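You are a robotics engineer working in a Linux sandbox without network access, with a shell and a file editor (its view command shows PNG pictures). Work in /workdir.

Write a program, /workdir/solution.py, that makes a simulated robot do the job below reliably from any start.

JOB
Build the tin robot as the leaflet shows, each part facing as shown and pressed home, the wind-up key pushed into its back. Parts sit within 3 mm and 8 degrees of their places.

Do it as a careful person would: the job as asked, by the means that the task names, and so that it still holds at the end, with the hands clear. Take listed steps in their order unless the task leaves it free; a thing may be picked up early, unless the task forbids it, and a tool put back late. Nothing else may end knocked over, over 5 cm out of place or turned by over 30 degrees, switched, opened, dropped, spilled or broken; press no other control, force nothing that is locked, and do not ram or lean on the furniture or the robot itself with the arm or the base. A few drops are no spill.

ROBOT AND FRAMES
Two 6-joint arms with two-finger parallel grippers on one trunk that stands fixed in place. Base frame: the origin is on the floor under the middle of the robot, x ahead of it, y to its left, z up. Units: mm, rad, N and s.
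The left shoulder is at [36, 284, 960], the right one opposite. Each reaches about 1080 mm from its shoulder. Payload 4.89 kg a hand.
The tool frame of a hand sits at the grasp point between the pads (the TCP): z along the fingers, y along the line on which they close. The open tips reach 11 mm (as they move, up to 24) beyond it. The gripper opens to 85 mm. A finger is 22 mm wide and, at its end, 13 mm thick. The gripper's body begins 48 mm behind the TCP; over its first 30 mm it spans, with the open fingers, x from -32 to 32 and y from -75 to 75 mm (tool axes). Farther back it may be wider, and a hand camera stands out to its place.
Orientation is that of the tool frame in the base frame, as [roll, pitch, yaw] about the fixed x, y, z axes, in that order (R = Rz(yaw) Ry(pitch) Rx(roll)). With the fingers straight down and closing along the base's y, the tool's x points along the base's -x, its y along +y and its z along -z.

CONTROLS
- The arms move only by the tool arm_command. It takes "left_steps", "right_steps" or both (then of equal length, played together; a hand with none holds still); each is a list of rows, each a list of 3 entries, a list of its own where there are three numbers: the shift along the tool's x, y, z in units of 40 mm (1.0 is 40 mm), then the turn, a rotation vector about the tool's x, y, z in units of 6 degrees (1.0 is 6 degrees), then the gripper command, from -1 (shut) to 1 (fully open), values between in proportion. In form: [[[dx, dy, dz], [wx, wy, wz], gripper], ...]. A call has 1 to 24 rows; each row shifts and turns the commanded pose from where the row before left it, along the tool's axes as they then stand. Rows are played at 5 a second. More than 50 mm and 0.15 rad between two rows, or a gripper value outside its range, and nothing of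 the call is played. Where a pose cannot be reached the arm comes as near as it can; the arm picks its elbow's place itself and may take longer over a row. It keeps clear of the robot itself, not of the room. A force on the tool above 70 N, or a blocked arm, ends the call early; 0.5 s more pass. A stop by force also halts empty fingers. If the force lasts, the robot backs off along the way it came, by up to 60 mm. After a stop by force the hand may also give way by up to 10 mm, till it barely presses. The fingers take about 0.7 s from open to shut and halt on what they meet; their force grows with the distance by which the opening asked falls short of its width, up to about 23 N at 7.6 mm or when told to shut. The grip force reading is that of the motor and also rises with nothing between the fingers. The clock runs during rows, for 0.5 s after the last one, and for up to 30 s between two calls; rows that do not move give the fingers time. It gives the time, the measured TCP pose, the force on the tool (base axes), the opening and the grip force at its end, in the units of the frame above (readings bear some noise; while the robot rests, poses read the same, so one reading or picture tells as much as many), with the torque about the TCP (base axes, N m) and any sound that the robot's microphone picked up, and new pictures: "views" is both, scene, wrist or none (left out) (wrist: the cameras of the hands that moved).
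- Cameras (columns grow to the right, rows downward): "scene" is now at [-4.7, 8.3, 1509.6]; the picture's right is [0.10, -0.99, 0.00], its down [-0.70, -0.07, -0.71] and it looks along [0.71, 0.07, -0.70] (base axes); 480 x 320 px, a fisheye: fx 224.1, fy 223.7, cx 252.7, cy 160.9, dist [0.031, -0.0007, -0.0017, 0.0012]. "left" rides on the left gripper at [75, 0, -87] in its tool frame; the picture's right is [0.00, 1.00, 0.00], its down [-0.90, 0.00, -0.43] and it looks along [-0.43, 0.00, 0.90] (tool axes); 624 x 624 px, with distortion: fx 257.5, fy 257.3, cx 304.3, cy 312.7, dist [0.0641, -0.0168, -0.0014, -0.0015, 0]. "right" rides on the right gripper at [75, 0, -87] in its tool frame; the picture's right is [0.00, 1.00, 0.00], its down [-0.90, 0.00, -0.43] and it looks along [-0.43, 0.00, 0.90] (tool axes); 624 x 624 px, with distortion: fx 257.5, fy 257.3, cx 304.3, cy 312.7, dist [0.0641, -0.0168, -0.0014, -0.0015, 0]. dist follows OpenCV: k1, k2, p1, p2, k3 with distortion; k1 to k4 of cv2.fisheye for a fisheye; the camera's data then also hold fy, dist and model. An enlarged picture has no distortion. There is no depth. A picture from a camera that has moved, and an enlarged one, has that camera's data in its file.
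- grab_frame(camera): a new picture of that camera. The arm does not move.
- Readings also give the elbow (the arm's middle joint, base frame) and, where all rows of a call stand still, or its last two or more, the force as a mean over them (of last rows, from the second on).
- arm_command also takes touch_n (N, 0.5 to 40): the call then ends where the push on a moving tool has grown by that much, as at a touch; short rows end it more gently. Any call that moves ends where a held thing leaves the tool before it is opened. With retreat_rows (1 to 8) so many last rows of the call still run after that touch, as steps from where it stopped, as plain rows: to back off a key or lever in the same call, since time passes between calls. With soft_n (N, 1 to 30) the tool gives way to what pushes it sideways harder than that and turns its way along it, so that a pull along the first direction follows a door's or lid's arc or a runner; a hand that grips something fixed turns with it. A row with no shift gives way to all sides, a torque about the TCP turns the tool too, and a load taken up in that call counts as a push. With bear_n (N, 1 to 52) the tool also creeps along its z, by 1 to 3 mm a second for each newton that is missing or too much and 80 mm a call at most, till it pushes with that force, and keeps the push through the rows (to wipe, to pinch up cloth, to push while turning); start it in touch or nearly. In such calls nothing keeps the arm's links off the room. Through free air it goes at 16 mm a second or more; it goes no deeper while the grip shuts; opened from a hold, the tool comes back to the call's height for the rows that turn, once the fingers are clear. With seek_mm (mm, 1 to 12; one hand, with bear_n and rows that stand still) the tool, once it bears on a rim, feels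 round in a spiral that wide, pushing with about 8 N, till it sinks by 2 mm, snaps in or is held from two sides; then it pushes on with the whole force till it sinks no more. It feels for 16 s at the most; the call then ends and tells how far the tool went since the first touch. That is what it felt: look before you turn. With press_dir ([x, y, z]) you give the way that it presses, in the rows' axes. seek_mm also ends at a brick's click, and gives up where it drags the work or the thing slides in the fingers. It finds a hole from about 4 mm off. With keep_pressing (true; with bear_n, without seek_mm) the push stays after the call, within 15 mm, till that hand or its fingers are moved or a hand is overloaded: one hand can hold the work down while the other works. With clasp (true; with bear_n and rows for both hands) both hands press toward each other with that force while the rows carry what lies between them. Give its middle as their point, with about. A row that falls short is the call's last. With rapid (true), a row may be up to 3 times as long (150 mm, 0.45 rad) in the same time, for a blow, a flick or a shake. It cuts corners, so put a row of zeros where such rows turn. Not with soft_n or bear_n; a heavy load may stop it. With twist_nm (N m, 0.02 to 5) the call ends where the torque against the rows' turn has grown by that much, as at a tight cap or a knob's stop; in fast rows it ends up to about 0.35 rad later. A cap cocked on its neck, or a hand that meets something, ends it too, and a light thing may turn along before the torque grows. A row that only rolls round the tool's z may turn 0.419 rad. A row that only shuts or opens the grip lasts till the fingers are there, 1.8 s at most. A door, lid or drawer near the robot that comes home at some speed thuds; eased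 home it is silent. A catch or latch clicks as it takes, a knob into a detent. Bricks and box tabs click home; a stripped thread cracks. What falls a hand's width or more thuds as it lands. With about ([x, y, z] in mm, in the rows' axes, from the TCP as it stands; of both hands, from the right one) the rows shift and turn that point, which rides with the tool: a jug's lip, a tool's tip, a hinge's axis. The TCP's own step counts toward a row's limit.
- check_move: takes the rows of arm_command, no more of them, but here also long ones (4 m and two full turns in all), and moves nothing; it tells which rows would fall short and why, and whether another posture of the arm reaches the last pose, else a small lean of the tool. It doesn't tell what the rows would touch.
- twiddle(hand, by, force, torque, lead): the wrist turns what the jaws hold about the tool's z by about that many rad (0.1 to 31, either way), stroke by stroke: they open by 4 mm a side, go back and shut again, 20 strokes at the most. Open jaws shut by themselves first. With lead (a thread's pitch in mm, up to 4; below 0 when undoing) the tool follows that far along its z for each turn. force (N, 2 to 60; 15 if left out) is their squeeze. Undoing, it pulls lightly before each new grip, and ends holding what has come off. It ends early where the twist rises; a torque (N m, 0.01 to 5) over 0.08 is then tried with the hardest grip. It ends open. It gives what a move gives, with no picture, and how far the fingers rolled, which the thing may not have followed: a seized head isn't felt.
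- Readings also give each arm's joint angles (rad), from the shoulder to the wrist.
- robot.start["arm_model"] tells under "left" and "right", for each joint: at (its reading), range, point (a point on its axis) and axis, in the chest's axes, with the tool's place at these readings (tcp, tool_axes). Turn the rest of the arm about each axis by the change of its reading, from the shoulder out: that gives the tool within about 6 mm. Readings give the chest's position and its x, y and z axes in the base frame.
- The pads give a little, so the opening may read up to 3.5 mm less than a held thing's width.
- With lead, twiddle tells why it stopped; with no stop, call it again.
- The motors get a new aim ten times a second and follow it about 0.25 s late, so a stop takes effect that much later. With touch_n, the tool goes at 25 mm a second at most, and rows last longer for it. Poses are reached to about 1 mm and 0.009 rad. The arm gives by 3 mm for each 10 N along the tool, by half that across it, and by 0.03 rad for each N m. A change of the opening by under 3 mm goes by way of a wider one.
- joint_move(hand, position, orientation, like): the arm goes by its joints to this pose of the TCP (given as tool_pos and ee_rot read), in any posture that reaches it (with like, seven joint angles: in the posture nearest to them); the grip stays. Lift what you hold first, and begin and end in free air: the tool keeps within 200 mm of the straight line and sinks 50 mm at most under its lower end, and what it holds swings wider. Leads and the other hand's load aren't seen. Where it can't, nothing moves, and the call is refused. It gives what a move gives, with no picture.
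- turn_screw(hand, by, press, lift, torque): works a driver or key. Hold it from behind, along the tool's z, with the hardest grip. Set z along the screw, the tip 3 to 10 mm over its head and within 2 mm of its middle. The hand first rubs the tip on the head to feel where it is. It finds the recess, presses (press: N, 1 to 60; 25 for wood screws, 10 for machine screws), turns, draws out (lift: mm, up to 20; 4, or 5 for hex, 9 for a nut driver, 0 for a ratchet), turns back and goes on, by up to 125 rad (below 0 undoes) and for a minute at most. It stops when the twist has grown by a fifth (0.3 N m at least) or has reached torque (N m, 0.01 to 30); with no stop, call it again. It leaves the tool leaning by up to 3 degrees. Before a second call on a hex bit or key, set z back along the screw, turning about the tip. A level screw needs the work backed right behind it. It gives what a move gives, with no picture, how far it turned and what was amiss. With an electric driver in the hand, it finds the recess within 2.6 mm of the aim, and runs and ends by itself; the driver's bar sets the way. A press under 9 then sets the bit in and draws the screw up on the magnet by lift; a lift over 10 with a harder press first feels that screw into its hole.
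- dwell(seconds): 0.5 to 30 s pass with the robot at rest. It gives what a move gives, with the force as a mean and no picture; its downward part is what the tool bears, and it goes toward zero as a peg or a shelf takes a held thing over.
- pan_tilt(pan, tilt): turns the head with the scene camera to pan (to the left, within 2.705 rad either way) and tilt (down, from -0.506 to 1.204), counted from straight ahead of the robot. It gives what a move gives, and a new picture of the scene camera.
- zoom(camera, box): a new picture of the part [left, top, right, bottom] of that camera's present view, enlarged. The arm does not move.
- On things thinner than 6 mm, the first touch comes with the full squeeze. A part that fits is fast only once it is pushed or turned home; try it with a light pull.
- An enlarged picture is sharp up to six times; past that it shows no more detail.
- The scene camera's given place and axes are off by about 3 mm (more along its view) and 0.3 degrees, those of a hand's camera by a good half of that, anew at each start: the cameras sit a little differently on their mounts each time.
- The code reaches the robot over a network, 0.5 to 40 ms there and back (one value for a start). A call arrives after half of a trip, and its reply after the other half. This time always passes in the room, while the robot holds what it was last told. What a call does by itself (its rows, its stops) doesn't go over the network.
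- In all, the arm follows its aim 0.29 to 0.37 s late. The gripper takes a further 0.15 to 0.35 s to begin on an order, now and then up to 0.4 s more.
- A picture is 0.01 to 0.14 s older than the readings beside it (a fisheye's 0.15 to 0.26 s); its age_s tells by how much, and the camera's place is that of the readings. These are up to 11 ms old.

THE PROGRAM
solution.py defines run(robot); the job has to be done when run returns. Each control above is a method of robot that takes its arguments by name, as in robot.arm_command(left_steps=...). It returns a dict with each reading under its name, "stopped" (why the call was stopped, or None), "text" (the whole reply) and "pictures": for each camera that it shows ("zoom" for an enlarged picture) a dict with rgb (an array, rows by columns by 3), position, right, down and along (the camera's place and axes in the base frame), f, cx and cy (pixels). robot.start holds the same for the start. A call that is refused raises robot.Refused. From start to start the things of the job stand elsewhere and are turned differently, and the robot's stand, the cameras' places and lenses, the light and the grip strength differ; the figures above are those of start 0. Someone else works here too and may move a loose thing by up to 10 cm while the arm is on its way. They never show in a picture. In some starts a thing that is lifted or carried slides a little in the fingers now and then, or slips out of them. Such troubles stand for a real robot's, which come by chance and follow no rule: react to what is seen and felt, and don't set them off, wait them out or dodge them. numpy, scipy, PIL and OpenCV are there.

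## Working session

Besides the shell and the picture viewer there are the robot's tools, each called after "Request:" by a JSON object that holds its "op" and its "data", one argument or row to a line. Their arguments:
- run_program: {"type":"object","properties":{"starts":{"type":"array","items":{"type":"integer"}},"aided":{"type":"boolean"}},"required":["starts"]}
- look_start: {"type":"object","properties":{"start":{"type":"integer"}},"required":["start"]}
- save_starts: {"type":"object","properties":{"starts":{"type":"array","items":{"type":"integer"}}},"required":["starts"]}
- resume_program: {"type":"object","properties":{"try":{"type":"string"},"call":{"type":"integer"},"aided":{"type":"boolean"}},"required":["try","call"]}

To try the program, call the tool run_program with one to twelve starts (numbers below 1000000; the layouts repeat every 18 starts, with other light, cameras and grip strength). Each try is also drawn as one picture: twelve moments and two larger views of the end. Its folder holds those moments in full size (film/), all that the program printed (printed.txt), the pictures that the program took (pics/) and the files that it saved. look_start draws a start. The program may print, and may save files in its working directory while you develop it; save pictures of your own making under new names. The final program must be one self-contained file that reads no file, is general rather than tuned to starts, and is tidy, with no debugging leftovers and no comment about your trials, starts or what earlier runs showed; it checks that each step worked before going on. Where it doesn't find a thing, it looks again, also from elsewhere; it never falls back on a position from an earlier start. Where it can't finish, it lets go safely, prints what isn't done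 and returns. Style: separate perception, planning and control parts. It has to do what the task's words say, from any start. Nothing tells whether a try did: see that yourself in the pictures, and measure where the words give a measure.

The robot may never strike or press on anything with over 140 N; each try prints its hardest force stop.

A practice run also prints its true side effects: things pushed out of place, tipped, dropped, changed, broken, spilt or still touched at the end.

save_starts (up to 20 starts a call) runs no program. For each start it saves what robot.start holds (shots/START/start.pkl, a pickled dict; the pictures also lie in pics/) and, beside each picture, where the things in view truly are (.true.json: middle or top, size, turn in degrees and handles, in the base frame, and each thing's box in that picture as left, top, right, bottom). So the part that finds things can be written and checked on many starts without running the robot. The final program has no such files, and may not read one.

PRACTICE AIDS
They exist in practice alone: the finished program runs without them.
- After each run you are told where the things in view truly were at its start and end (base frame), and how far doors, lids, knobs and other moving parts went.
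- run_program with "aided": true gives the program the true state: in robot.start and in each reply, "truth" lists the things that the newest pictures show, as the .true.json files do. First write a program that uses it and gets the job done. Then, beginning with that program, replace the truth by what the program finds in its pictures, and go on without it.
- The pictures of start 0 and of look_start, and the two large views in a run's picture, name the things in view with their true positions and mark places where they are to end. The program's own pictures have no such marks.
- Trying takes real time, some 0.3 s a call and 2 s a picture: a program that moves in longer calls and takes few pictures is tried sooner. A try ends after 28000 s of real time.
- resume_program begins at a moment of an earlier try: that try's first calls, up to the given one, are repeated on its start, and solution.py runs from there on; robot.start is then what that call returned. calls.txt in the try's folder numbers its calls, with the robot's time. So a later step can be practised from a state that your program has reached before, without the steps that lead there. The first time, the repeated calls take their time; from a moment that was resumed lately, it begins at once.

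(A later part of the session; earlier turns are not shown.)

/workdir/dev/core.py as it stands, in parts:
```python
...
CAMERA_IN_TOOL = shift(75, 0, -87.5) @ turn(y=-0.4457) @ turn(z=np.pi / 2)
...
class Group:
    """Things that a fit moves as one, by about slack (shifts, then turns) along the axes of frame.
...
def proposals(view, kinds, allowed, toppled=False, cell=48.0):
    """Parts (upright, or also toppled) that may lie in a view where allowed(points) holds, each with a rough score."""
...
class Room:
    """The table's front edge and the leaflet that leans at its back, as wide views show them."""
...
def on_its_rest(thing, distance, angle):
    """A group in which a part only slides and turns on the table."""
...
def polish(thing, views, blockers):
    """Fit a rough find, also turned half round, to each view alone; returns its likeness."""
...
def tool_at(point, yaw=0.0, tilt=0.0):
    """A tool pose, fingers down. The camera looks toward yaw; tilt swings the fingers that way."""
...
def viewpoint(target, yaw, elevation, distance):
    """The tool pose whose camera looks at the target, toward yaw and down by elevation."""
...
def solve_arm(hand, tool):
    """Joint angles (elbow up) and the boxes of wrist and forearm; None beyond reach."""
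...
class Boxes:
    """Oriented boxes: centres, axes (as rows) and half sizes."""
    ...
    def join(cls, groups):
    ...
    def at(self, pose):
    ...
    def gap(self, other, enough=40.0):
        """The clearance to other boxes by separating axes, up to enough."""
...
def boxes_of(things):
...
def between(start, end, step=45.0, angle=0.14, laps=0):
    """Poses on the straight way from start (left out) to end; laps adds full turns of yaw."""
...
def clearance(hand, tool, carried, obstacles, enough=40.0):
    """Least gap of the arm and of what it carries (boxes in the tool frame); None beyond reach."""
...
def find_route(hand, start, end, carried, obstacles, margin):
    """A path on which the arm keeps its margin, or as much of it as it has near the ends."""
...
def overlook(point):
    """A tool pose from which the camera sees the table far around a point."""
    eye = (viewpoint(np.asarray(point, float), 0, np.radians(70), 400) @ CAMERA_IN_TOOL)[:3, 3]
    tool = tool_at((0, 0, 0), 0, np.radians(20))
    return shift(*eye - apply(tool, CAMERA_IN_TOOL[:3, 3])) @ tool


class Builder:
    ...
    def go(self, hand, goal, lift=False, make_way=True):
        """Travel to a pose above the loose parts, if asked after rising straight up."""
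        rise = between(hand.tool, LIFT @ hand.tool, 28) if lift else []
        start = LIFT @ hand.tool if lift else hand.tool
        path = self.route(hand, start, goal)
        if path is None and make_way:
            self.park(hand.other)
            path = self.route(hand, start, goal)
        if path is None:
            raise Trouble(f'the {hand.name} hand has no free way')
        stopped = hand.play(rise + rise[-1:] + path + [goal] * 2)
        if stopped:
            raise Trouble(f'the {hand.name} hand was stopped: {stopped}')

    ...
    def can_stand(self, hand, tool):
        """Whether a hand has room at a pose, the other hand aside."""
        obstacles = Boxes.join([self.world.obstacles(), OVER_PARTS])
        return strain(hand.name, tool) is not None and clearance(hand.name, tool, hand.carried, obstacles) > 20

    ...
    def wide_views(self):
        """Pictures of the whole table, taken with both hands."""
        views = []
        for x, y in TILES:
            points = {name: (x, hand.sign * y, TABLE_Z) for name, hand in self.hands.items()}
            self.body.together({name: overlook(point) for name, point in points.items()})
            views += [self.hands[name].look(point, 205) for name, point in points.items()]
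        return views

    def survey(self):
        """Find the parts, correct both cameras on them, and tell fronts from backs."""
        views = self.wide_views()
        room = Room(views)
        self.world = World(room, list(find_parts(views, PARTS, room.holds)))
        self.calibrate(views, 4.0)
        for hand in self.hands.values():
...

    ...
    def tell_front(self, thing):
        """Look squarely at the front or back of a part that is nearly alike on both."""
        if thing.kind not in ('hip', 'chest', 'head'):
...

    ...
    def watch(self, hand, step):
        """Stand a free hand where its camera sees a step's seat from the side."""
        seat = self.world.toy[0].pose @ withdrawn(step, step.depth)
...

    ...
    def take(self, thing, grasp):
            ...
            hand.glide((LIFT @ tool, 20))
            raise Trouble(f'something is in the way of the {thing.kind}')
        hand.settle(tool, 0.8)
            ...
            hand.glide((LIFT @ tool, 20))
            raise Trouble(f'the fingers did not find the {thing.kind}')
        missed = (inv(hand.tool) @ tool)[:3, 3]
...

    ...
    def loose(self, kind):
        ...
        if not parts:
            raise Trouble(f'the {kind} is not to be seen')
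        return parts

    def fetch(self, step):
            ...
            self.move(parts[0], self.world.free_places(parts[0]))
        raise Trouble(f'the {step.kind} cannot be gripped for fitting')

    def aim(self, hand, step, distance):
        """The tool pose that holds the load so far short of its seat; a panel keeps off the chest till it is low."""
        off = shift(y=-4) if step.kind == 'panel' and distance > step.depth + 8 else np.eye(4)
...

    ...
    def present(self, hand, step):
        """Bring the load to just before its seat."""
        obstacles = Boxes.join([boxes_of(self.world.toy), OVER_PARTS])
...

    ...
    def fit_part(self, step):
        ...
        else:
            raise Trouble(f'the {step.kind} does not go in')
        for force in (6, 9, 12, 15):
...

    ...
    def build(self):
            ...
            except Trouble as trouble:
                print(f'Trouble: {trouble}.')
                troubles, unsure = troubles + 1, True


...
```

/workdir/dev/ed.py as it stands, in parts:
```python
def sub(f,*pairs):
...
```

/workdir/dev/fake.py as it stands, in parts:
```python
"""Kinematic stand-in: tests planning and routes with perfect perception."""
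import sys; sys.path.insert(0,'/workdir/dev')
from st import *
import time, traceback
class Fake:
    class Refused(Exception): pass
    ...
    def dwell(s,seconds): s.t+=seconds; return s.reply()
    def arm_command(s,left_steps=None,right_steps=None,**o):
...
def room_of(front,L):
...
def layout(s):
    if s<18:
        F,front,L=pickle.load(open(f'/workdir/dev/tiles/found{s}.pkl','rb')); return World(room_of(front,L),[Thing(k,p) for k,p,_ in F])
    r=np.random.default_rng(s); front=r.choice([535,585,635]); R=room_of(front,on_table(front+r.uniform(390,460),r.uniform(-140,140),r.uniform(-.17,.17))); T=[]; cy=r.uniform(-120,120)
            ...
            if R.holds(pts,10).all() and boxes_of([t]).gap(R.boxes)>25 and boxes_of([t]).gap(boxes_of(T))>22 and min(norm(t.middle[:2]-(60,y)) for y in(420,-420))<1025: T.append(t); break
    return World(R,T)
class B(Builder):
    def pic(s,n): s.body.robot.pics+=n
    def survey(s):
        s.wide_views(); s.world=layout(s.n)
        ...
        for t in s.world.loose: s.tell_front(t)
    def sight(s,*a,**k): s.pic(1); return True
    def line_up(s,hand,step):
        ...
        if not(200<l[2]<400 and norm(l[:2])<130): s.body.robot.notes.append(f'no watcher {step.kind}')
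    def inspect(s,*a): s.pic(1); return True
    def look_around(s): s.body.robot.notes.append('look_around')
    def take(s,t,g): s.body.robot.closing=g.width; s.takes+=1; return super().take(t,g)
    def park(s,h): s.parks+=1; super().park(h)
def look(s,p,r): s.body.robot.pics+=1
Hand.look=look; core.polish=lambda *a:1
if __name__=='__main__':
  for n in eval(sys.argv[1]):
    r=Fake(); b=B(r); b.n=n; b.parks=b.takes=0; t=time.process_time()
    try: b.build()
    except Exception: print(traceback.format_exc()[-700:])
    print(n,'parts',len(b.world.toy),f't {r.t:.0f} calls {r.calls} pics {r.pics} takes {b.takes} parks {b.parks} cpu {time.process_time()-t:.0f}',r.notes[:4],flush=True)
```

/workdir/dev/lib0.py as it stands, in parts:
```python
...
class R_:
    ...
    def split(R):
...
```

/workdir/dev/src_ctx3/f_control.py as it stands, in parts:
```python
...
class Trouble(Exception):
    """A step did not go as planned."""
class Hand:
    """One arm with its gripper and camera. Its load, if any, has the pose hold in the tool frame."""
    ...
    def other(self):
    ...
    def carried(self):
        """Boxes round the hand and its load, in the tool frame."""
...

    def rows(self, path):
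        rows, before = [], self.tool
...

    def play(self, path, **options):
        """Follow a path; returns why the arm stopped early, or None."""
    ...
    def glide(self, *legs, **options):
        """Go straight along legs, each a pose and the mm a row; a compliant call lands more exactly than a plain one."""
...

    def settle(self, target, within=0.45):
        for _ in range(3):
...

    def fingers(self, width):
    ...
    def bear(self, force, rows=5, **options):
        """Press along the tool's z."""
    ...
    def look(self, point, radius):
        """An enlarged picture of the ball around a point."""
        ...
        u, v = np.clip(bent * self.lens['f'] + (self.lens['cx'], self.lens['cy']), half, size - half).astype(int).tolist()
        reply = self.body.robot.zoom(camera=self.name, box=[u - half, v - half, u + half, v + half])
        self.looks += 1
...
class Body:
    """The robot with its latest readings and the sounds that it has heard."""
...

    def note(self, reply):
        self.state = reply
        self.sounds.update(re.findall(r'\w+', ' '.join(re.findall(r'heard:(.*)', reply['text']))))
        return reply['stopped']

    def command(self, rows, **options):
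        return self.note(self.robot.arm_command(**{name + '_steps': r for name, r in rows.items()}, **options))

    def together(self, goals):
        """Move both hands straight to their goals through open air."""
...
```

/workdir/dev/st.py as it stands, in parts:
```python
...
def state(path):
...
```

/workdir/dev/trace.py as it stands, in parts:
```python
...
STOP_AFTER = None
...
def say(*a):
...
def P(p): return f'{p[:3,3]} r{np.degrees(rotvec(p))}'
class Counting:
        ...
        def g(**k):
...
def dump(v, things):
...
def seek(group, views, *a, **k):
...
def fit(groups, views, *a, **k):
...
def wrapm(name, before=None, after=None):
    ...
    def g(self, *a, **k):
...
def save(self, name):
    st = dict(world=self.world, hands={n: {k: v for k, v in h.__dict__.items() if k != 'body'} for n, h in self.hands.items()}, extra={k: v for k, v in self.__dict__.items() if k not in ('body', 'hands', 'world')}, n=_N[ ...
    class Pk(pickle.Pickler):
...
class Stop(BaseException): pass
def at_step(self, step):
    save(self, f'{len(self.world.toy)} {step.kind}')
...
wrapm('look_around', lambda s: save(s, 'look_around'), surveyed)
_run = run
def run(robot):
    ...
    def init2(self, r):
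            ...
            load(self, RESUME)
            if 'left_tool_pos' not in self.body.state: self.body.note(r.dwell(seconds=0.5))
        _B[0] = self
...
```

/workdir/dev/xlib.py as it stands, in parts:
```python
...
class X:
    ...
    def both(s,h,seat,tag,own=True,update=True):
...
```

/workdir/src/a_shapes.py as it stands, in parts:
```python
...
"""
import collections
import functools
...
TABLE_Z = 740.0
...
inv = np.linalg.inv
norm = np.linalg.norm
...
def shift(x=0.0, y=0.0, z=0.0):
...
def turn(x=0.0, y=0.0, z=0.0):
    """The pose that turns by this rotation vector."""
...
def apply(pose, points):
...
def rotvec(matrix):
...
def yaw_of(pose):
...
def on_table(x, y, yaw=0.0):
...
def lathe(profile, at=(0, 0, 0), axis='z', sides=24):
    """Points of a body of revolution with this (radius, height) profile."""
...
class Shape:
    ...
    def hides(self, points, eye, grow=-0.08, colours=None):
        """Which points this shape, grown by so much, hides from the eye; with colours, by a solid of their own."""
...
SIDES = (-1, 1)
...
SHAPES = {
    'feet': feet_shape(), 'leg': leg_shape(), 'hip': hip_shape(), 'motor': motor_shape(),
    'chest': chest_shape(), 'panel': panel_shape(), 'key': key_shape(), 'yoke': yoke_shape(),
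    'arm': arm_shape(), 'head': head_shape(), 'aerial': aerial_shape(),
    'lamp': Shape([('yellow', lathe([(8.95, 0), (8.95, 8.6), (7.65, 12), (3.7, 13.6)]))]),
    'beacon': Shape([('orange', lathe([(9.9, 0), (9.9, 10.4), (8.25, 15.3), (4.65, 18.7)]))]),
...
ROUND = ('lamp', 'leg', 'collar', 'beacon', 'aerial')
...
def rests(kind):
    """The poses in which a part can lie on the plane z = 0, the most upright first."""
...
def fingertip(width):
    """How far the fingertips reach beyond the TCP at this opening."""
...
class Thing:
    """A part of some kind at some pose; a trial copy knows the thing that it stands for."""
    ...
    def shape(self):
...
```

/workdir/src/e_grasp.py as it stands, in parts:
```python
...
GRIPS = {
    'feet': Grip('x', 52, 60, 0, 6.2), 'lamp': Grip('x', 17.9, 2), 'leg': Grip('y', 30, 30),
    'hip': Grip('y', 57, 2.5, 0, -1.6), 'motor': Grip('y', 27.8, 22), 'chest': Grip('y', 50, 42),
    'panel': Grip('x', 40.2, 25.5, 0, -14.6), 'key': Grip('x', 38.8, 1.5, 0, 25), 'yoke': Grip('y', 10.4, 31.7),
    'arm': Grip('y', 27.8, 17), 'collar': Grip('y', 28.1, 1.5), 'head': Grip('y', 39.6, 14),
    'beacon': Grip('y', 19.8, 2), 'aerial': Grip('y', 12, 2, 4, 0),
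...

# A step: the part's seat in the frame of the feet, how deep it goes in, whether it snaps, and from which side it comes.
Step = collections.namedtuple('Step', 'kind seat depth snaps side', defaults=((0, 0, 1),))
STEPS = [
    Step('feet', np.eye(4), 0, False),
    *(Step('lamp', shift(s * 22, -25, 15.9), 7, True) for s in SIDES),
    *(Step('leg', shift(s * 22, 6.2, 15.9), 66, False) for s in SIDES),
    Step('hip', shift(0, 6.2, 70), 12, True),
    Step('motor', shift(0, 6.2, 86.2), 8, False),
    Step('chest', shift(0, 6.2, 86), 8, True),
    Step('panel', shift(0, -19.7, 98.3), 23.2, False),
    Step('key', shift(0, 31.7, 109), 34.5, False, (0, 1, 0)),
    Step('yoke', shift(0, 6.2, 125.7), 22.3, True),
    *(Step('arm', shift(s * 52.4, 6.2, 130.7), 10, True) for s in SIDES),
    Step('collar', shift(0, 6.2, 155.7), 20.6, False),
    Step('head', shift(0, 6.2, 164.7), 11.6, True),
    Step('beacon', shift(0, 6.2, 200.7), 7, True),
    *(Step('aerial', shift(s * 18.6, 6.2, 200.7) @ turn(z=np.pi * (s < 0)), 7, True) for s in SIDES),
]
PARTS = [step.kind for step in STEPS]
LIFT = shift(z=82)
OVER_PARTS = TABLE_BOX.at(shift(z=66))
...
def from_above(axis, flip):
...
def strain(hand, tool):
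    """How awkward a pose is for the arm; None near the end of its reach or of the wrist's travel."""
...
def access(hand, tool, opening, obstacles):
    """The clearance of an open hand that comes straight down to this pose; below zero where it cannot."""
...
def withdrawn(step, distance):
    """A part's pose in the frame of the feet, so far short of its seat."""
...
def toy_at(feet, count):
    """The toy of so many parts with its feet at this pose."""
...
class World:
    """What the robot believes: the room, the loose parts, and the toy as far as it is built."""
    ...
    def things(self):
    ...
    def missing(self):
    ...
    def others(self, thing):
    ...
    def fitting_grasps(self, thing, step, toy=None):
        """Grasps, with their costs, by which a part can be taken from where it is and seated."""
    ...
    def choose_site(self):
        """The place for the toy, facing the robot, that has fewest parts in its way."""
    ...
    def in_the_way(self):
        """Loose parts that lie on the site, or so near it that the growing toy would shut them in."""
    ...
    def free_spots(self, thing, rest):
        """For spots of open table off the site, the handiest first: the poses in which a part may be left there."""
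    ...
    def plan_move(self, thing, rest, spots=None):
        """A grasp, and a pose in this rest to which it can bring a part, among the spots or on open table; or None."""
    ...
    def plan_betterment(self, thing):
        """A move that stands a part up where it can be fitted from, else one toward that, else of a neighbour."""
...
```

```bash
cd /workdir; cat > /tmp/e1.py <<'E'
import sys,re; sys.path.insert(0,'/workdir/dev')
from ed import sub
sub('e_grasp.py',
"""# A step: the part's seat in the frame of the feet, how deep it goes in, whether it snaps, and from which side it comes.
Step = collections.namedtuple('Step', 'kind seat depth snaps side', defaults=((0, 0, 1),))""",
"""# A step: the part's seat in the frame of the feet, how deep it goes in, the most force (N) to use
# on its catch (none if it has no catch), and the side from which it comes.
Step = collections.namedtuple('Step', 'kind seat depth catch side', defaults=(0, (0, 0, 1)))""",
"np.eye(4), 0, False)","np.eye(4), 0)","15.9), 7, True)","15.9), 7, 26)","66, False)","66)","12, True)","12, 26)","8, False)","8)","8, True)","8, 26)",
"23.2, False)","23.2)","34.5, False,","34.5, 0,","22.3, True)","22.3, 26)","10, True)","10, 12)","20.6, False)","20.6)","11.6, True)","11.6, 26)",
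"200.7), 7, True)","200.7), 7, 26)","(s < 0)), 7, True)","(s < 0)), 7, 20)")
sub('f_control.py',
"""    def rows(self, path):""",'''    def check_load(self):
        """Notice a load that has left the fingers, or that hangs in them by a thinner place."""
        load = self.load
        if load and self.width < self.grasp.width - 5:
            top = apply(self.hold, load.shape.points)[:, 2].min()
            self.hold = shift(z=max(fingertip(self.width) - 3 - top, 0)) @ self.hold
            self.load, self.grasp = load if self.width > 1.5 else None, self.grasp._replace(width=self.width)
            raise Trouble(f'the {load.kind} slipped')

    def rows(self, path):''',
"self.body.robot.zoom(camera=self.name, box","self.body.call('zoom', camera=self.name, box",
'''    def note(self, reply):
        self.state = reply
        self.sounds.update(re.findall(r'\\w+', ' '.join(re.findall(r'heard:(.*)', reply['text']))))
        return reply['stopped']

    def command(self, rows, **options):
        return self.note(self.robot.arm_command(**{name + '_steps': r for name, r in rows.items()}, **options))
''','''    def call(self, control, **arguments):
        try:
            reply = getattr(self.robot, control)(**arguments)
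        except self.robot.Refused as refusal:
            raise Trouble(f'a call was refused: {refusal}') from refusal
        self.sounds.update(re.findall(r'\\w+', ' '.join(re.findall(r'heard:(.*)', reply['text']))))
        return reply

    def command(self, rows, **options):
        """Play rows for one or both hands; returns why the arms stopped early, or None."""
        self.state = self.call('arm_command', **{name + '_steps': r for name, r in rows.items()}, **options)
        for hand in self.hands.values():
            hand.check_load()
        return self.state['stopped']
''',
"""    def settle(self""",'''    def rise(self, height):
        self.glide((shift(z=height) @ self.tool, 20))

    def settle(self''')
E
python3 /tmp/e1.py; cat > src/g_job.py <<'E'


# ---------------------------------------------------------------------- job

TILES = ((675, 410), (950, 410), (950, 140), (675, 140))
CAMERA_SLACK = (2.0, 2.0, 3.0, 0.006, 0.006, 0.006, 0.003)
CAMERA_DRIFT = (0.3, 0.3, 0.3, 0.002, 0.002, 0.002, 1e-4)
TOY_SLACK = (2, 2, 0.2, 2e-3, 2e-3, 0.04)
HELD_SLACK = (0.7, 0.5, 0.8, 0.008, 0.015, 0.015)
SLID_SLACK = (3, 0.5, 4, 0.01, 0.12, 0.02)
SEATED_SLACK = (0.4, 0.4, 0.4, 0.03, 0.03, 0.04)
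PART_SEEN, TOY_SEEN = 0.3, 0.24
HOVER = 14.0
PATIENCE = 8


def overlook(point):
    """A tool pose from which the camera sees the table far around a point."""
    eye = (viewpoint(np.asarray(point, float), 0, np.radians(70), 400) @ CAMERA_IN_TOOL)[:3, 3]
    tool = tool_at((0, 0, 0), 0, np.radians(20))
    return shift(*eye - apply(tool, CAMERA_IN_TOOL[:3, 3])) @ tool


def around(point, radius):
    """A test of whether points lie within a distance of this one, seen from above."""
    return lambda points: norm((points - point)[..., :2], axis=-1) < radius


class Traveller:
    """Gets the hands about, clear of the things and of each other."""

    def __init__(self, robot):
        self.body = Body(robot)
        self.hands = self.body.hands
        self.world = None

    def obstacles(self):
        return Boxes.join([self.world.obstacles(), OVER_PARTS])

    def route(self, hand, start, goal):
        bulk = hand.other.bulk
        obstacles = Boxes.join([self.obstacles(), bulk])
        if (clearance(hand.name, goal, hand.carried, bulk) or 0) > 8:
            return find_route(hand.name, start, goal, hand.carried, obstacles, 16) or \
                find_route(hand.name, start, goal, hand.carried, obstacles, 10)
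        return None

    def travel(self, hand, goal, lift=False):
        """Go to a pose above the loose parts, if asked after rising straight up; returns whether there was a way."""
        rise = between(hand.tool, LIFT @ hand.tool, 28) if lift else []
        path = self.route(hand, rise[-1] if lift else hand.tool, goal)
        if path and hand.play(rise + rise[-1:] + path + [goal] * 2):
            raise Trouble(f'the {hand.name} hand was stopped on its way')
        return bool(path)

    def go(self, hand, goal, lift=False):
        """Travel, with the other hand making way if need be."""
        if not (self.travel(hand, goal, lift) or self.park(hand.other) and self.travel(hand, goal, lift)):
            raise Trouble(f'the {hand.name} hand has no free way')

    def park(self, hand):
        goal = tool_at((600, hand.sign * 400, 1020))
        return np.abs(goal - hand.tool)[:3, 3].max() < 20 or self.travel(hand, goal)

    def can_stand(self, hand, tool):
        """Whether a hand has room at a pose, the other hand aside."""
        return strain(hand.name, tool) is not None and clearance(hand.name, tool, hand.carried, self.obstacles()) > 20

    def headroom(self, hand, tool):
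        """How far above a pose the hand is clear of the toy and of whatever may stand on the table."""
        obstacles = Boxes.join([boxes_of(self.world.toy), OVER_PARTS])
        return next((z for z in range(0, 240, 4) if hand.carried.at(shift(z=z) @ tool).gap(obstacles) > 13.5), 0)

    def take_stand(self, hands, target, angles, distance, blockers):
        """Stand one of the hands where it sees a point, from the first of the angles (yaw, elevation) that serves."""
        ring, options = lathe([(12, 4)], target, sides=8), []
        for rank, ((yaw, elevation), hand) in enumerate(itertools.product(angles, hands)):
            pose = viewpoint(target, yaw, elevation, distance)
            if self.can_stand(hand, pose):
                eye = (pose @ CAMERA_IN_TOOL)[:3, 3]
                hidden = sum(t.shape.hides(apply(inv(t.pose), ring), apply(inv(t.pose), eye)).sum() for t in blockers)
                options.append((rank / len(hands) + 2 * hidden, hand, pose))
        for _, hand, pose in sorted(options, key=lambda option: option[0]):
            if np.abs(pose - hand.tool)[:3, 3].max() < 15 or self.travel(hand, pose) or \
                    len(hands) > 1 and self.park(hand.other) and self.travel(hand, pose):
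                return hand
        return None

    def nearest_first(self, point):
        return sorted(self.hands.values(), key=lambda hand: -hand.sign * point[1])


class Observer(Traveller):
    """Takes pictures from fitting places and keeps the world up to date with them."""

    surveyed = False

    def wide_views(self):
        """Pictures of the whole table, taken with both hands."""
        if self.world:
            for hand in self.hands.values():
                self.go(hand, overlook((TILES[0][0], hand.sign * TILES[0][1], TABLE_Z)))
        views = []
        for x, y in TILES:
            points = {name: (x, hand.sign * y, TABLE_Z) for name, hand in self.hands.items()}
            self.body.together({name: overlook(point) for name, point in points.items()})
            views += [self.hands[name].look(point, 205) for name, point in points.items()]
        return views

    def close_view(self, thing, yaws, radius):
        """A list with a close picture of a loose part, taken toward one of the yaws; empty if no hand gets there."""
        angles = itertools.product(yaws, (0.7, 0.95))
        hand = self.take_stand(self.nearest_first(thing.middle), thing.middle, angles, 220, self.world.others(thing))
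        return [hand.look(thing.middle, radius)] if hand else []

    def look_around(self):
        """Find everything anew; what is missing is sought from other sides as well."""
        views = self.wide_views()
        if self.surveyed:
            self.update(views)
        else:
            self.survey(views)
        self.search(views)
        for (x, y), side in itertools.product(TILES[::-1], SIDES):
            point, aside = np.array([x, side * y, TABLE_Z]), np.random.default_rng().choice(SIDES)
            angles = itertools.product((aside, -aside, aside / 2), (1.0, 0.8))
            if self.world.missing and (hand := self.take_stand(self.nearest_first(point), point, angles, 400, ())):
                self.search([hand.look(point, 190)])

    def survey(self, views):
        """Find the parts, correct both cameras on them, and tell fronts from backs."""
        self.world = world = World(Room(views))
        world.loose += find_parts(views, PARTS, world.room.holds)
        self.calibrate(views)
        self.calibrate(views + [view for hand in self.hands.values() for view in self.circle(hand)])
        for thing in world.loose:
            self.tell_front(thing)
        self.surveyed = True

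    def calibrate(self, views):
        fit([on_its_rest(thing, 5, 0.1) for thing in self.world.loose], views, camera_slack=CAMERA_SLACK, reach=4.0, gap=2.0)
        for view in views:
            self.hands[view.camera].error = view.error

    def circle(self, hand):
        """Close pictures of one large part from several sides, or of another if that one is gone."""
        def stands(thing):
            poses = [viewpoint(thing.middle, yaw, elevation, distance) for yaw, elevation, distance in
                     ((np.pi / 2, 0.95, 190), (0, 0.7, 200), (-np.pi / 2, 0.95, 190), (np.pi, 1.15, 250))]
            return sorted((pose for pose in poses if self.can_stand(hand, pose)), key=lambda p: solve_arm(hand.name, p)[0][5])

        views, large = [], [thing for thing in self.world.loose if thing.kind not in ROUND]
        large.sort(key=lambda thing: -len(stands(thing)) - thing.shape.radius / 50 - hand.sign * thing.middle[1] / 400)
        for target in large[:3]:
            for pose in stands(target):
                self.go(hand, pose)
                view = hand.look(target.middle, 100)
                if polish(Thing(target.kind, target.pose), [view], self.world.others(target)) < 0.45:
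                    break
                views.append(view)
            else:
                break
        return views

    def tell_front(self, thing):
        """Look squarely at the front or back of a part that is nearly alike on both."""
        if thing.kind in ('hip', 'chest', 'head') and thing.upright:
            yaws = [yaw_of(thing.pose) - side * np.pi / 2 + aside for aside in (0.2, -0.2, 0.8, -0.8, 1.1, -1.1) for side in SIDES]
            if views := self.close_view(thing, yaws, 2 * thing.shape.radius):
                polish(thing, views, self.world.others(thing))

    def update(self, views):
        """Measure the toy again, and forget the loose parts that are no longer in their places."""
        def tried(stand):
            toy = Group(toy_at(stand, len(world.toy)), (6, 6, 0.01, 1e-4, 1e-4, 0.1))
            seek(toy, views, world.loose)
            fit([toy], views, world.loose, reach=0.9, gap=2.0)
            return toy.share, toy.things

        world = self.world
        if len(world.toy) == 1:
            world.loose.append(world.toy.pop())
        if world.toy:
            fits = [tried(on_table(*world.stand[:2, 3], yaw_of(world.stand)))]
            if fits[0][0] < PART_SEEN:
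                seeds = [p for view in views for p in proposals(view, ['feet'], around(world.stand[:3, 3], 160))]
                seeds.sort(key=lambda seed: -seed[0])
                fits += [tried(feet.pose @ turn(z=flip)) for _, feet in seeds[:5] for flip in (0, np.pi)]
            world.toy = max(fits, key=lambda found: found[0])[1]
        world.loose = [thing for thing in world.loose if polish(thing, views, world.others(thing)) > 0.55]

    def search(self, views):
        """Look in these pictures for the missing parts, however they lie, and at each find from close by."""
        world = self.world
        finds = list(find_parts(views, world.missing.elements(), world.room.holds, world.things, toppled=True))
        world.loose += finds
        for find in finds:
            close = [view for side in SIDES for view in self.close_view(
                find, side * np.array([0.8, 1.4, 2.0, 0.3, 2.6]), max(70, 2 * find.shape.radius))]
            if close:
                world.loose.remove(find)
                for thing in find_parts(close, [find.kind], around(find.middle, 45), world.things, toppled=True):
                    world.loose.append(thing)
                    self.tell_front(thing)

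    def sight(self, hand, thing):
        """Measure a part on the table from close by; one that is not there is forgotten."""
        view, group = hand.look(thing.middle, thing.shape.radius + 18), on_its_rest(thing, 2.0, 0.05)
        seek(group, [view], self.world.things, 600)
        fit([group], [view], self.world.things, reach=0.5)
        if group.share < PART_SEEN:
            self.world.loose.remove(thing)
            raise Trouble(f'the {thing.kind} is not where it should be')

    def watch(self, hand, step):
        """Stand a free hand where its camera sees a step's seat from the side."""
        seat = (self.world.stand @ withdrawn(step, step.depth))[:3, 3]
        azimuths = (100, 85, 70) if step.kind == 'key' else (45, 60, 30, 75)
        angles = np.radians(list(itertools.product(azimuths, (20, 32)))) * (-hand.sign, 1)
        self.take_stand([hand], seat, angles, 290, self.world.loose)

    def toy_group(self, step):
        """The toy, set level about a step's seat, as a group that may have slid, most of all along a sideways push."""
        world, seat = self.world, step.seat[:3, 3]
        stand = on_table(*apply(world.stand, seat)[:2], yaw_of(world.stand)) @ shift(-seat[0], -seat[1])
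        world.toy = toy_at(stand, len(world.toy))
        return Group(world.toy, np.add(TOY_SLACK, (0, 2 * step.side[1], 0, 0, 0, 0)), stand)

    def line_up(self, hand, step):
        """Measure the toy and a hand's load with both cameras."""
        load, toy = hand.load, self.toy_group(step)
        load.pose = hand.tool @ hand.hold
        point = ((self.world.stand @ withdrawn(step, step.depth - 10))[:3, 3] + load.middle) / 2
        views = [each.look(point, max(60, norm(load.middle - point) + load.shape.radius + 8)) for each in (hand, hand.other)]
        blockers, part = self.world.things + [load], Group([load], HELD_SLACK, hand.tool)
        seek(toy, views, blockers, 600)
        seek(part, views, blockers, 600)
        fit([toy, part], views, blockers, CAMERA_DRIFT, reach=0.9)
        slid = Group([Thing(load.kind, load.pose)], SLID_SLACK, hand.tool @ shift(z=fingertip(hand.width) - 8))
        seek(slid, views, self.world.things)
        fit([slid], views, self.world.things, reach=0.9)
        if slid.share > part.share + 0.05:
            part, load.pose = slid, slid.things[0].pose
        if toy.share < TOY_SEEN or part.share < PART_SEEN:
            raise Trouble(f'the toy or the held {load.kind} is not as expected')
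        hand.hold = inv(hand.tool) @ load.pose

    def shortfalls(self, views, indices):
        """How far these parts of the toy are short of their seats; None for one that is not seen."""
        world, toy, results = self.world, self.toy_group(STEPS[indices[0]]), []
        seek(toy, views, world.things, 600)
        fit([toy], views, world.things, reach=0.9, gap=1.5)
        for step, thing in ((STEPS[k], world.toy[k]) for k in indices):
            copy = Thing(thing.kind, world.stand @ withdrawn(step, 1.5))
            slack = np.add(SEATED_SLACK, (*np.multiply(step.side, 3), 0, 0, 0))
            part = Group([copy], slack, shift(*copy.middle) @ turn(z=yaw_of(world.stand)))
            seek(part, views, world.others(thing), 900)
            fit([part], views, world.others(thing), reach=0.9)
            way = (copy.middle - thing.middle) @ world.stand[:3, :3]
            results.append(way @ step.side if part.share >= PART_SEEN else None)
        return results

    def inspect(self, watcher):
        """How far the toy's newest part is short of its seat, or None; in doubt the other hand looks as well."""
        index, views = len(self.world.toy) - 1, []
        for hand in (watcher, watcher.other):
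            self.watch(hand, STEPS[index])
            thing = self.world.toy[index]
            views.append(hand.look(thing.middle, max(60, thing.shape.radius + 20)))
            short, = self.shortfalls(views, [index])
            if short is not None and short < 1.5:
                break
        return short


class Handler(Observer):
    """Takes parts from the table and sets them down."""

    def take(self, thing, grasp):
        hand = self.hands[grasp.hand]
        thing.pose, hand.asked = grasp.pose, grasp.opening
        self.go(hand, LIFT @ thing.pose @ grasp.grip)
        self.sight(hand, thing)
        tool = thing.pose @ grasp.grip
        if hand.glide((shift(z=LIFT[2, 3] - 8) @ tool, 12), (tool, 5), touch_n=6):
            raise Trouble(f'something is in the way of the {thing.kind}')
        hand.settle(tool, 0.8)
        hand.fingers(0)
        self.world.loose.remove(thing)
        if not -3.5 < hand.width - grasp.width < 2.5:
            hand.fingers(grasp.opening)
            raise Trouble(f'the fingers did not find the {thing.kind}')
        missed = (inv(hand.tool) @ tool)[:3, 3]
        hand.load, hand.grasp, hand.hold = thing, grasp, shift(missed[0], 0, missed[2]) @ inv(grasp.grip)
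        return hand

    def put_down(self, hand, pose, lift=True):
        """Lower the load to a pose on the table and let go; returns False if something else is there."""
        thing, tool = hand.load, pose @ inv(hand.hold)
        self.go(hand, LIFT @ tool, lift)
        legs = ((LIFT[2, 3] - 8, 12), (8, 5), (-30, 2))
        hand.glide(*((shift(z=z) @ tool, pace) for z, pace in legs), touch_n=3)
        if hand.tool[2, 3] > tool[2, 3] + 14:
            hand.glide((LIFT @ tool, 20))
            return False
        thing.pose, hand.load = shift(*(hand.tool - tool)[:2, 3]) @ pose, None
        self.world.loose.append(thing)
        hand.fingers(hand.grasp.opening)
        hand.rise(LIFT[2, 3])
        self.sight(hand, thing)
        return True

    def move(self, thing, grasp, pose):
        if not self.put_down(self.take(thing, grasp), pose):
            raise Trouble(f'something stands where the {thing.kind} was to go')

    def set_free(self, hand):
        """Get a hand that met trouble up into free air, and empty."""
        if height := self.headroom(hand, hand.tool):
            hand.rise(height)
        if hand.load:
            hand.load.pose, blocked = hand.tool @ hand.hold, []
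            spots = self.world.free_spots(hand.load, inv(on_table(0, 0)) @ hand.grasp.pose)
            for pose in itertools.chain.from_iterable(spots):
                if all(norm((pose - other)[:2, 3]) > 90 for other in blocked) and \
                        access(hand.name, pose @ inv(hand.hold), hand.grasp.opening, self.world.obstacles()) > 6:
                    if self.put_down(hand, pose, lift=False):
                        break
                    blocked.append(pose)

    def clear_site(self):
        for thing in self.world.in_the_way():
            if plan := self.world.plan_betterment(thing):
                self.move(*plan)


class Builder(Handler):
    """Carries out the steps in their order, checking each."""

    def __init__(self, robot):
        super().__init__(robot)
        self.doubts = set()

    def loose(self, kind):
        parts = [thing for thing in self.world.loose if thing.kind == kind]
        if not parts:
            raise Trouble(f'the {kind} is not to be seen')
        return sorted(parts, key=lambda thing: not thing.upright)

    def make_handier(self, thing):
        plan = self.world.plan_betterment(thing)
        if not plan:
            raise Trouble(f'there is no way to take the {thing.kind}')
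        self.move(*plan)

    def lay_foundation(self):
        """Stand the foot unit on the site, facing the robot."""
        world = self.world
        for _ in range(5):
            feet, = self.loose('feet')
            off = inv(world.site) @ feet.pose
            if norm(off[:3, 3]) < 10 and norm(rotvec(off)) < 0.1:
                world.loose.remove(feet)
                world.toy.append(feet)
                return
            if plan := world.plan_move(feet, np.eye(4), [[world.site]]):
                self.move(feet, *plan)
            else:
                self.make_handier(feet)
        raise Trouble('the foot unit cannot be brought to the site')

    def fetch(self, step):
        """Take a part for a step, first standing it up or moving it to a better place if need be."""
        for _ in range(5):
            parts = self.loose(step.kind)
            options = [(cost, thing, grasp) for thing in parts for cost, grasp in self.world.fitting_grasps(thing, step)]
            if options:
                _, thing, grasp = min(options, key=lambda option: option[0])
                self.watch(self.hands[grasp.hand].other, step)
                return self.take(thing, grasp)
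            self.make_handier(parts[0])
        raise Trouble(f'the {step.kind} cannot be gripped for fitting')

    def aim(self, hand, step, distance):
        """The tool pose that holds the load so far short of its seat; a panel keeps off the chest till it is low."""
        off = shift(y=-4) if step.kind == 'panel' and distance > step.depth + 8 else np.eye(4)
        return self.world.stand @ off @ withdrawn(step, distance) @ inv(hand.hold)

    def short(self, hand, step):
        """How far a hand's load is short of its seat."""
        return (inv(self.world.stand) @ hand.tool @ hand.hold - step.seat)[:3, 3] @ step.side

    def present(self, hand, step):
        """Bring the load to just before its seat."""
        hover = self.aim(hand, step, step.depth + HOVER)
        height = self.headroom(hand, hover) if step.side[2] else 0
        self.go(hand, shift(z=height) @ hover, lift=True)
        if height:
            hand.glide((shift(z=height - 4) @ hover, 12), (hover, 5), touch_n=4)
        self.watch(hand.other, step)

    def lower_in(self, hand, step):
        """Ease the load down into its seat, nudging it past a rim; returns whether it is well in."""
        enough = min(step.depth - 3, 9) if step.catch else 4
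        for _ in range(3):
            stages = ((step.depth - 3, 1.5), (2.5, 4), (-0.7, 1.5))
            hand.glide(*((self.aim(hand, step, distance), pace) for distance, pace in stages
                         if distance < self.short(hand, step) - 0.5), touch_n=3)
            before = self.short(hand, step)
            if before > enough:
                hand.bear(6)
            if not enough < self.short(hand, step) < before - 2:
                break
        return self.short(hand, step) <= enough

    def slide_in(self, hand, step):
        """Push the load in from the side, looking after each stage, as the toy may slide; returns whether it is home."""
        for distance in (step.depth / 2, -1, -1):
            hand.glide((self.aim(hand, step, distance), 2), touch_n=3)
            self.line_up(hand, step)
            if not 1.2 < self.short(hand, step) < step.depth - 14:
                break
        return self.short(hand, step) < 2.2

    def insert(self, hand, step):
        """Line the load up and put it in, or else draw it back; returns whether it is in."""
        done = False
        try:
            self.line_up(hand, step)
            hand.settle(self.aim(hand, step, step.depth + 3))
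            done = self.lower_in(hand, step) if step.side[2] else self.slide_in(hand, step)
        finally:
            way = step.depth + HOVER - self.short(hand, step)
            if not done and hand.load and way > 2:
                hand.glide((shift(*self.world.stand[:3, :3] @ step.side * way) @ hand.tool, 6))
        return done

    def fit_part(self, step):
        """Fetch a part, put it in and press it home; returns the hand, now empty."""
        hand = self.fetch(step)
        self.present(hand, step)
        self.body.sounds.clear()
        if not any(self.insert(hand, step) for _ in range(3)):
            raise Trouble(f'the {step.kind} does not go in')
        for force in (7, 12, 15):
            if force <= step.catch and 'snap' not in self.body.sounds:
                hand.bear(force)
        hand.load = None
        self.world.toy = toy_at(self.world.stand, len(self.world.toy) + 1)
        hand.fingers(hand.grasp.width + 12)
        hand.rise(50)
        return hand

    def push(self, step, force):
        """Press a part of the toy down with the fingertips; returns the hand."""
        grip = GRIPS[step.kind]
        width = grip.width - 14 if grip.width > 20 else 0
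        top = self.world.stand @ step.seat @ shift(grip.x, grip.y, SHAPES[step.kind].high[2] + fingertip(width))
        options = [(hand, top @ from_above(grip.axis, flip)) for hand in self.hands.values() for flip in (0, np.pi)]
        hand, tool = min(options, key=lambda option: strain(option[0].name, option[1]) or np.inf)
        hand.asked = width
        height = max(self.headroom(hand, tool), 28)
        self.go(hand, shift(z=height) @ tool)
        hand.glide((shift(z=height - 4) @ tool, 12), (shift(z=10) @ tool, 4), (shift(z=-12) @ tool, 2), touch_n=3)
        hand.bear(force)
        hand.glide((shift(z=height) @ tool, 12))
        return hand

    def secure(self, hand, step):
        """See that the toy's newest part is home, pushing it if need be; returns whether it is, or None if it is not seen."""
        forces = [0.7 * step.catch, step.catch] if step.catch else [6] * step.side[2]
        while (short := self.inspect(hand.other)) is not None:
            home = short < 2 and ('snap' in self.body.sounds or not step.catch)
            if home or not forces:
                return home
            hand = self.push(step, forces.pop(0))
        return None

    def do_step(self):
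        world, index = self.world, len(self.world.toy)
        step, home = STEPS[index], None
        if step.kind in world.missing:
            # A part that slipped may have fallen into its seat.
            world.toy = toy_at(world.stand, index + 1)
            home = self.secure(self.nearest_first((world.stand @ step.seat)[:3, 3])[0], step)
            del world.toy[index + (home is not None):]
        if home is None:
            home = self.secure(self.fit_part(step), step)
        if home is None:
            del world.toy[index:]
            self.look_around()
            if step.kind not in world.missing or len(world.toy) < index:
                raise Trouble(f'the {step.kind} did not stay in its seat')
            world.toy = toy_at(world.stand, index + 1)
        if not home:
            self.doubts.add(index)
        if 'pop' in self.body.sounds:
            for central in [s for s in STEPS[:index + 1] if s.catch and s.seat[0, 3] == 0][-1:]:
                self.push(central, 20)

    def review(self):
        """Look at the finished toy from both sides, and note what stands out of its seat."""
        middle, views = apply(self.world.stand, (0, 0, 120)), []
        for hand, azimuths in zip(self.hands.values(), ((-40, -55), (95, 80))):
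            if self.take_stand([hand], middle, np.radians(list(itertools.product(azimuths, (20, 32)))), 340, ()):
                views.append(hand.look(middle, 135))
        indices = [k for k in range(1, len(STEPS)) if PARTS[k] != 'motor']
        self.doubts.update(k for k, short in zip(indices, self.shortfalls(views, indices)) if short and short > 3)

    def work(self):
        """Build on from whatever state things are in."""
        if self.world:
            for hand in self.hands.values():
                self.set_free(hand)
        self.look_around()
        if self.world.site is None:
            self.world.choose_site()
        self.clear_site()
        if not self.world.toy:
            self.lay_foundation()
        while len(self.world.toy) < len(STEPS):
            self.do_step()
        self.review()

    @property
    def built(self):
        return len(self.world.toy) if self.world else 0

    def build(self):
        """Work till the toy is done, or till trouble has come too often at one step; then withdraw and report."""
        troubles = collections.Counter()
        try:
            while troubles[self.built] < PATIENCE:
                try:
                    self.work()
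                    break
                except Trouble as trouble:
                    print(f'Trouble: {trouble}.')
                    troubles[self.built] += 1
        finally:
            for action, hand in itertools.product((self.set_free, self.park), self.hands.values() if self.world else ()):
                with contextlib.suppress(Trouble):
                    action(hand)
            print(f'Not fitted: {", ".join(PARTS[self.built:]) or "nothing"}.')
            print(f'Fitted, but not known to be home: {", ".join(PARTS[k] for k in sorted(self.doubts)) or "nothing"}.')


def run(robot):
    Builder(robot).build()
E
sed -i 's/^import collections$/import collections\nimport contextlib/' src/a_shapes.py
python3 - <<'E'
import re
s=open('/workdir/dev/trace.py').read()
a=s.index("def at_step"); b=s.index("_run = run")
s=s[:a]+'''def at_step(self):
    save(self, f'{len(self.world.toy)} {PARTS[len(self.world.toy)]}')
    if STOP_AFTER is not None and len(self.world.toy) > STOP_AFTER: raise Stop
def lst(T): return '; '.join(f'{t.kind} {t.middle[0]:.1f},{t.middle[1]:.1f},{np.degrees(yaw_of(t.pose)):.0f}' + ('' if t.upright else f' up{t.pose[2,:3]}') for t in T)
def pre_look(s):
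    if s.world: save(s, 'look_around')
    s._known = {id(t) for t in s.world.loose} if s.world else set(); s._keep = list(s.world.loose) if s.world else []
def surveyed(s, r):
    say('found', lst([t for t in s.world.loose if id(t) not in s._known]), 'MISSING' * bool(s.world.missing), *s.world.missing.elements()); s._keep = []
wrapm('lay_foundation', lambda s: save(s, 'foundation'))
wrapm('do_step', at_step)
wrapm('take', None, lambda s, h, t, g: say('  took', lst([t]), h.name, f'w {h.width} ({g.width:.1f}) tilt {np.degrees(np.arccos(min(1,-h.tool[2,2]))):.0f}', P(h.hold @ g.grip)))
wrapm('insert', None, lambda s, r, h, st: say(f'  insert {r}', P(inv(s.world.toy[0].pose @ st.seat) @ h.tool @ h.hold)))
wrapm('shortfalls', None, lambda s, r, *a: say('  short', [x if x is None else round(float(x), 1) for x in r]))
wrapm('push', lambda s, st, f: say('  PUSH', st.kind, f))
wrapm('put_down', lambda s, h, p, **k: say('  put', lst([Thing(h.load.kind, p)]), f'tilt {np.degrees(np.arccos(min(1,-(p@inv(h.hold))[2,2]))):.0f}'))
for _n in ('line_up', 'go', 'tell_front', 'set_free', 'inspect', 'search', 'review', 'work', 'circle'): wrapm(_n)
wrapm('look_around', pre_look, surveyed)
_find = find_parts
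def find_parts(views, wanted, allowed, known=(), toppled=False):
    wanted = list(wanted); r = _find(views, wanted, allowed, known, toppled)
    if wanted and toppled:
        say('  find', wanted, [getattr(v, 'n', 0) for v in views], [(lst([t]), round(x, 2)) for t, x in r.items()])
        for v in views: dump(v, list(r))
    return r
TIME_CAP = 1500
_check = Hand.check_load
def check_load(self):
    if self.body.state['time'] > TIME_CAP and not _STOPPED: _STOPPED.append(1); raise Stop
    if self.load and self.width < self.grasp.width - 5: say('  SLIP', self.load.kind, 'w', self.width, self.tool[:3, 3])
    _check(self)
_STOPPED = []
Hand.check_load = check_load
'''+s[b:]
s=s.replace("self.body.note(r.dwell(seconds=0.5))","self.body.state = r.dwell(seconds=0.5)")
s=s.replace("for k, v in self.__dict__.items() if k not in ('body', 'hands', 'world')}","for k, v in self.__dict__.items() if k not in ('body', 'hands', 'world') and k[0] != '_'}")
open('/workdir/dev/trace.py','w').write(s)
s=open('/workdir/dev/fake.py').read()
s=s.replace("return World(room_of(front,L),[Thing(k,p) for k,p,_ in F])","w=World(room_of(front,L)); w.loose=[Thing(k,p) for k,p,_ in F]; return w").replace("    return World(R,T)","    w=World(R); w.loose=T; return w")
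a=s.index("    def survey(s):"); b=s.index("    def sight")
s=s[:a]+'''    def look_around(s):
        s.wide_views()
        if s.world: s.body.robot.notes.append('look_around'); return
        s.world=layout(s.n)
        for h in s.hands.values():
            if len(s.circle(h))<3: s.body.robot.notes.append('few calib views')
        for t in s.world.loose: s.tell_front(t)
        if TOPPLE:
            r=np.random.default_rng(s.n)
            for t in s.world.loose:
                if r.random()<TOPPLE and t.kind not in('feet','hip','key'):
                    R=[x for x in rests(t.kind)[1:] if x[2,2]>-.3 or t.kind in('lamp','beacon','motor','head')]; x=R[r.integers(len(R))]
                    c=Thing(t.kind,on_table(*t.middle[:2],r.uniform(0,6.28))@shift(*-apply(x,t.shape.middle)[:2])@x)
                    if boxes_of([c]).gap(s.world.obstacles(t))>0: t.pose=c.pose
'''+s[b:]
s=s.replace("    def look_around(s): s.body.robot.notes.append('look_around')\n","")
s=s.replace("def inspect(s,*a): s.pic(1); return True","def shortfalls(s,v,k): return [0.]*len(k)").replace("super().park(h)","return super().park(h)")
s=s.replace("class Fake:","TOPPLE=float(sys.argv[2]) if len(sys.argv)>2 else 0\nclass Fake:")
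s=s.replace("    try: b.build()","    out=io.StringIO()\n    try:\n        with contextlib.redirect_stdout(out): b.build()").replace("import time, traceback","import time, traceback, io")
s=s.replace("r.notes[:4],flush=True)","r.notes[:4],set(l for l in out.getvalue().split('\\n') if l and 'nothing' not in l) or '',flush=True)")
open('/workdir/dev/fake.py','w').write(s)
E
./build.sh dev; (timeout 550 python3 dev/fake.py "range(0,36,2)" > /tmp/f0.txt 2>&1 &) ; timeout 550 python3 dev/fake.py "range(1,36,2)" > /tmp/f1.txt 2>&1; sleep 20; cat /tmp/f0.txt /tmp/f1.txt | cut -c1-300
```

```text
0 parts 18 t 592 calls 249 pics 103 takes 23 parks 5 cpu 21 [] 
2 parts 18 t 681 calls 268 pics 107 takes 25 parks 5 cpu 19 [] 
4 parts 18 t 586 calls 238 pics 100 takes 21 parks 8 cpu 16 [] 
6 parts 18 t 558 calls 232 pics 99 takes 20 parks 6 cpu 22 [] 
8 parts 18 t 571 calls 239 pics 101 takes 22 parks 3 cpu 34 [] 
10 parts 18 t 548 calls 228 pics 99 takes 20 parks 7 cpu 10 [] 
12 parts 18 t 657 calls 271 pics 109 takes 25 parks 8 cpu 21 [] 
14 parts 18 t 551 calls 230 pics 99 takes 21 parks 3 cpu 17 [] 
16 parts 18 t 589 calls 245 pics 103 takes 23 parks 4 cpu 13 [] 
18 parts 18 t 609 calls 253 pics 105 takes 24 parks 6 cpu 15 [] 
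20 parts 18 t 589 calls 246 pics 103 takes 23 parks 3 cpu 16 [] 
22 parts 18 t 652 calls 265 pics 108 takes 25 parks 5 cpu 14 [] 
24 parts 18 t 564 calls 237 pics 101 takes 22 parks 3 cpu 14 [] 
26 parts 18 t 695 calls 285 pics 120 takes 27 parks 4 cpu 21 ['look_around'] {'Trouble: the right hand has no free way.'}
28 parts 18 t 615 calls 251 pics 104 takes 23 parks 6 cpu 17 [] 
30 parts 18 t 550 calls 235 pics 99 takes 21 parks 6 cpu 14 [] 
32 parts 0 t 185 calls 76 pics 77 takes 2 parks 2 cpu 19 ['look_around', 'look_around', 'look_around', 'look_around'] {'Trouble: there is no way to take the feet.', 'Not fitted: feet, lamp, lamp, leg, leg, hip, motor, chest, panel, key, yoke, arm, arm, collar, head, beacon, aerial, aerial.'}
34 parts 18 t 564 calls 238 pics 101 takes 21 parks 7 cpu 14 [] 
1 parts 18 t 565 calls 231 pics 99 takes 20 parks 8 cpu 16 [] 
3 parts 18 t 636 calls 259 pics 107 takes 24 parks 5 cpu 20 [] 
5 parts 18 t 631 calls 252 pics 105 takes 23 parks 7 cpu 21 [] 
7 parts 18 t 581 calls 243 pics 105 takes 21 parks 8 cpu 14 ['look_around'] {'Trouble: the right hand has no free way.'}
9 parts 9 t 680 calls 263 pics 130 takes 20 parks 14 cpu 26 ['look_around', 'look_around', 'look_around', 'look_around'] {'Trouble: the right hand has no free way.', 'Not fitted: key, yoke, arm, arm, collar, head, beacon, aerial, aerial.'}
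11 parts 18 t 614 calls 250 pics 105 takes 23 parks 5 cpu 13 [] 
13 parts 18 t 629 calls 255 pics 106 takes 24 parks 5 cpu 23 [] 
15 parts 18 t 623 calls 256 pics 105 takes 23 parks 5 cpu 27 [] 
17 parts 18 t 562 calls 237 pics 101 takes 22 parks 5 cpu 14 [] 
19 parts 18 t 618 calls 255 pics 105 takes 24 parks 4 cpu 16 [] 
21 parts 5 t 338 calls 142 pics 97 takes 15 parks 12 cpu 7 ['look_around', 'look_around', 'look_around', 'look_around'] {'Trouble: the right hand has no free way.', 'Not fitted: hip, motor, chest, panel, key, yoke, arm, arm, collar, head, beacon, aerial, aerial.'}
23 parts 18 t 544 calls 227 pics 99 takes 21 parks 3 cpu 16 [] 
25 parts 18 t 550 calls 235 pics 101 takes 22 parks 3 cpu 21 [] 
27 parts 18 t 551 calls 237 pics 104 takes 21 parks 7 cpu 17 ['look_around'] {'Trouble: the right hand has no free way.'}
29 parts 18 t 615 calls 248 pics 105 takes 24 parks 3 cpu 17 [] 
31 parts 18 t 590 calls 243 pics 103 takes 22 parks 5 cpu 16 [] 
33 parts 18 t 609 calls 252 pics 105 takes 24 parks 3 cpu 21 [] 
35 parts 18 t 517 calls 218 pics 96 takes 19 parks 5 cpu 11 [] 
```

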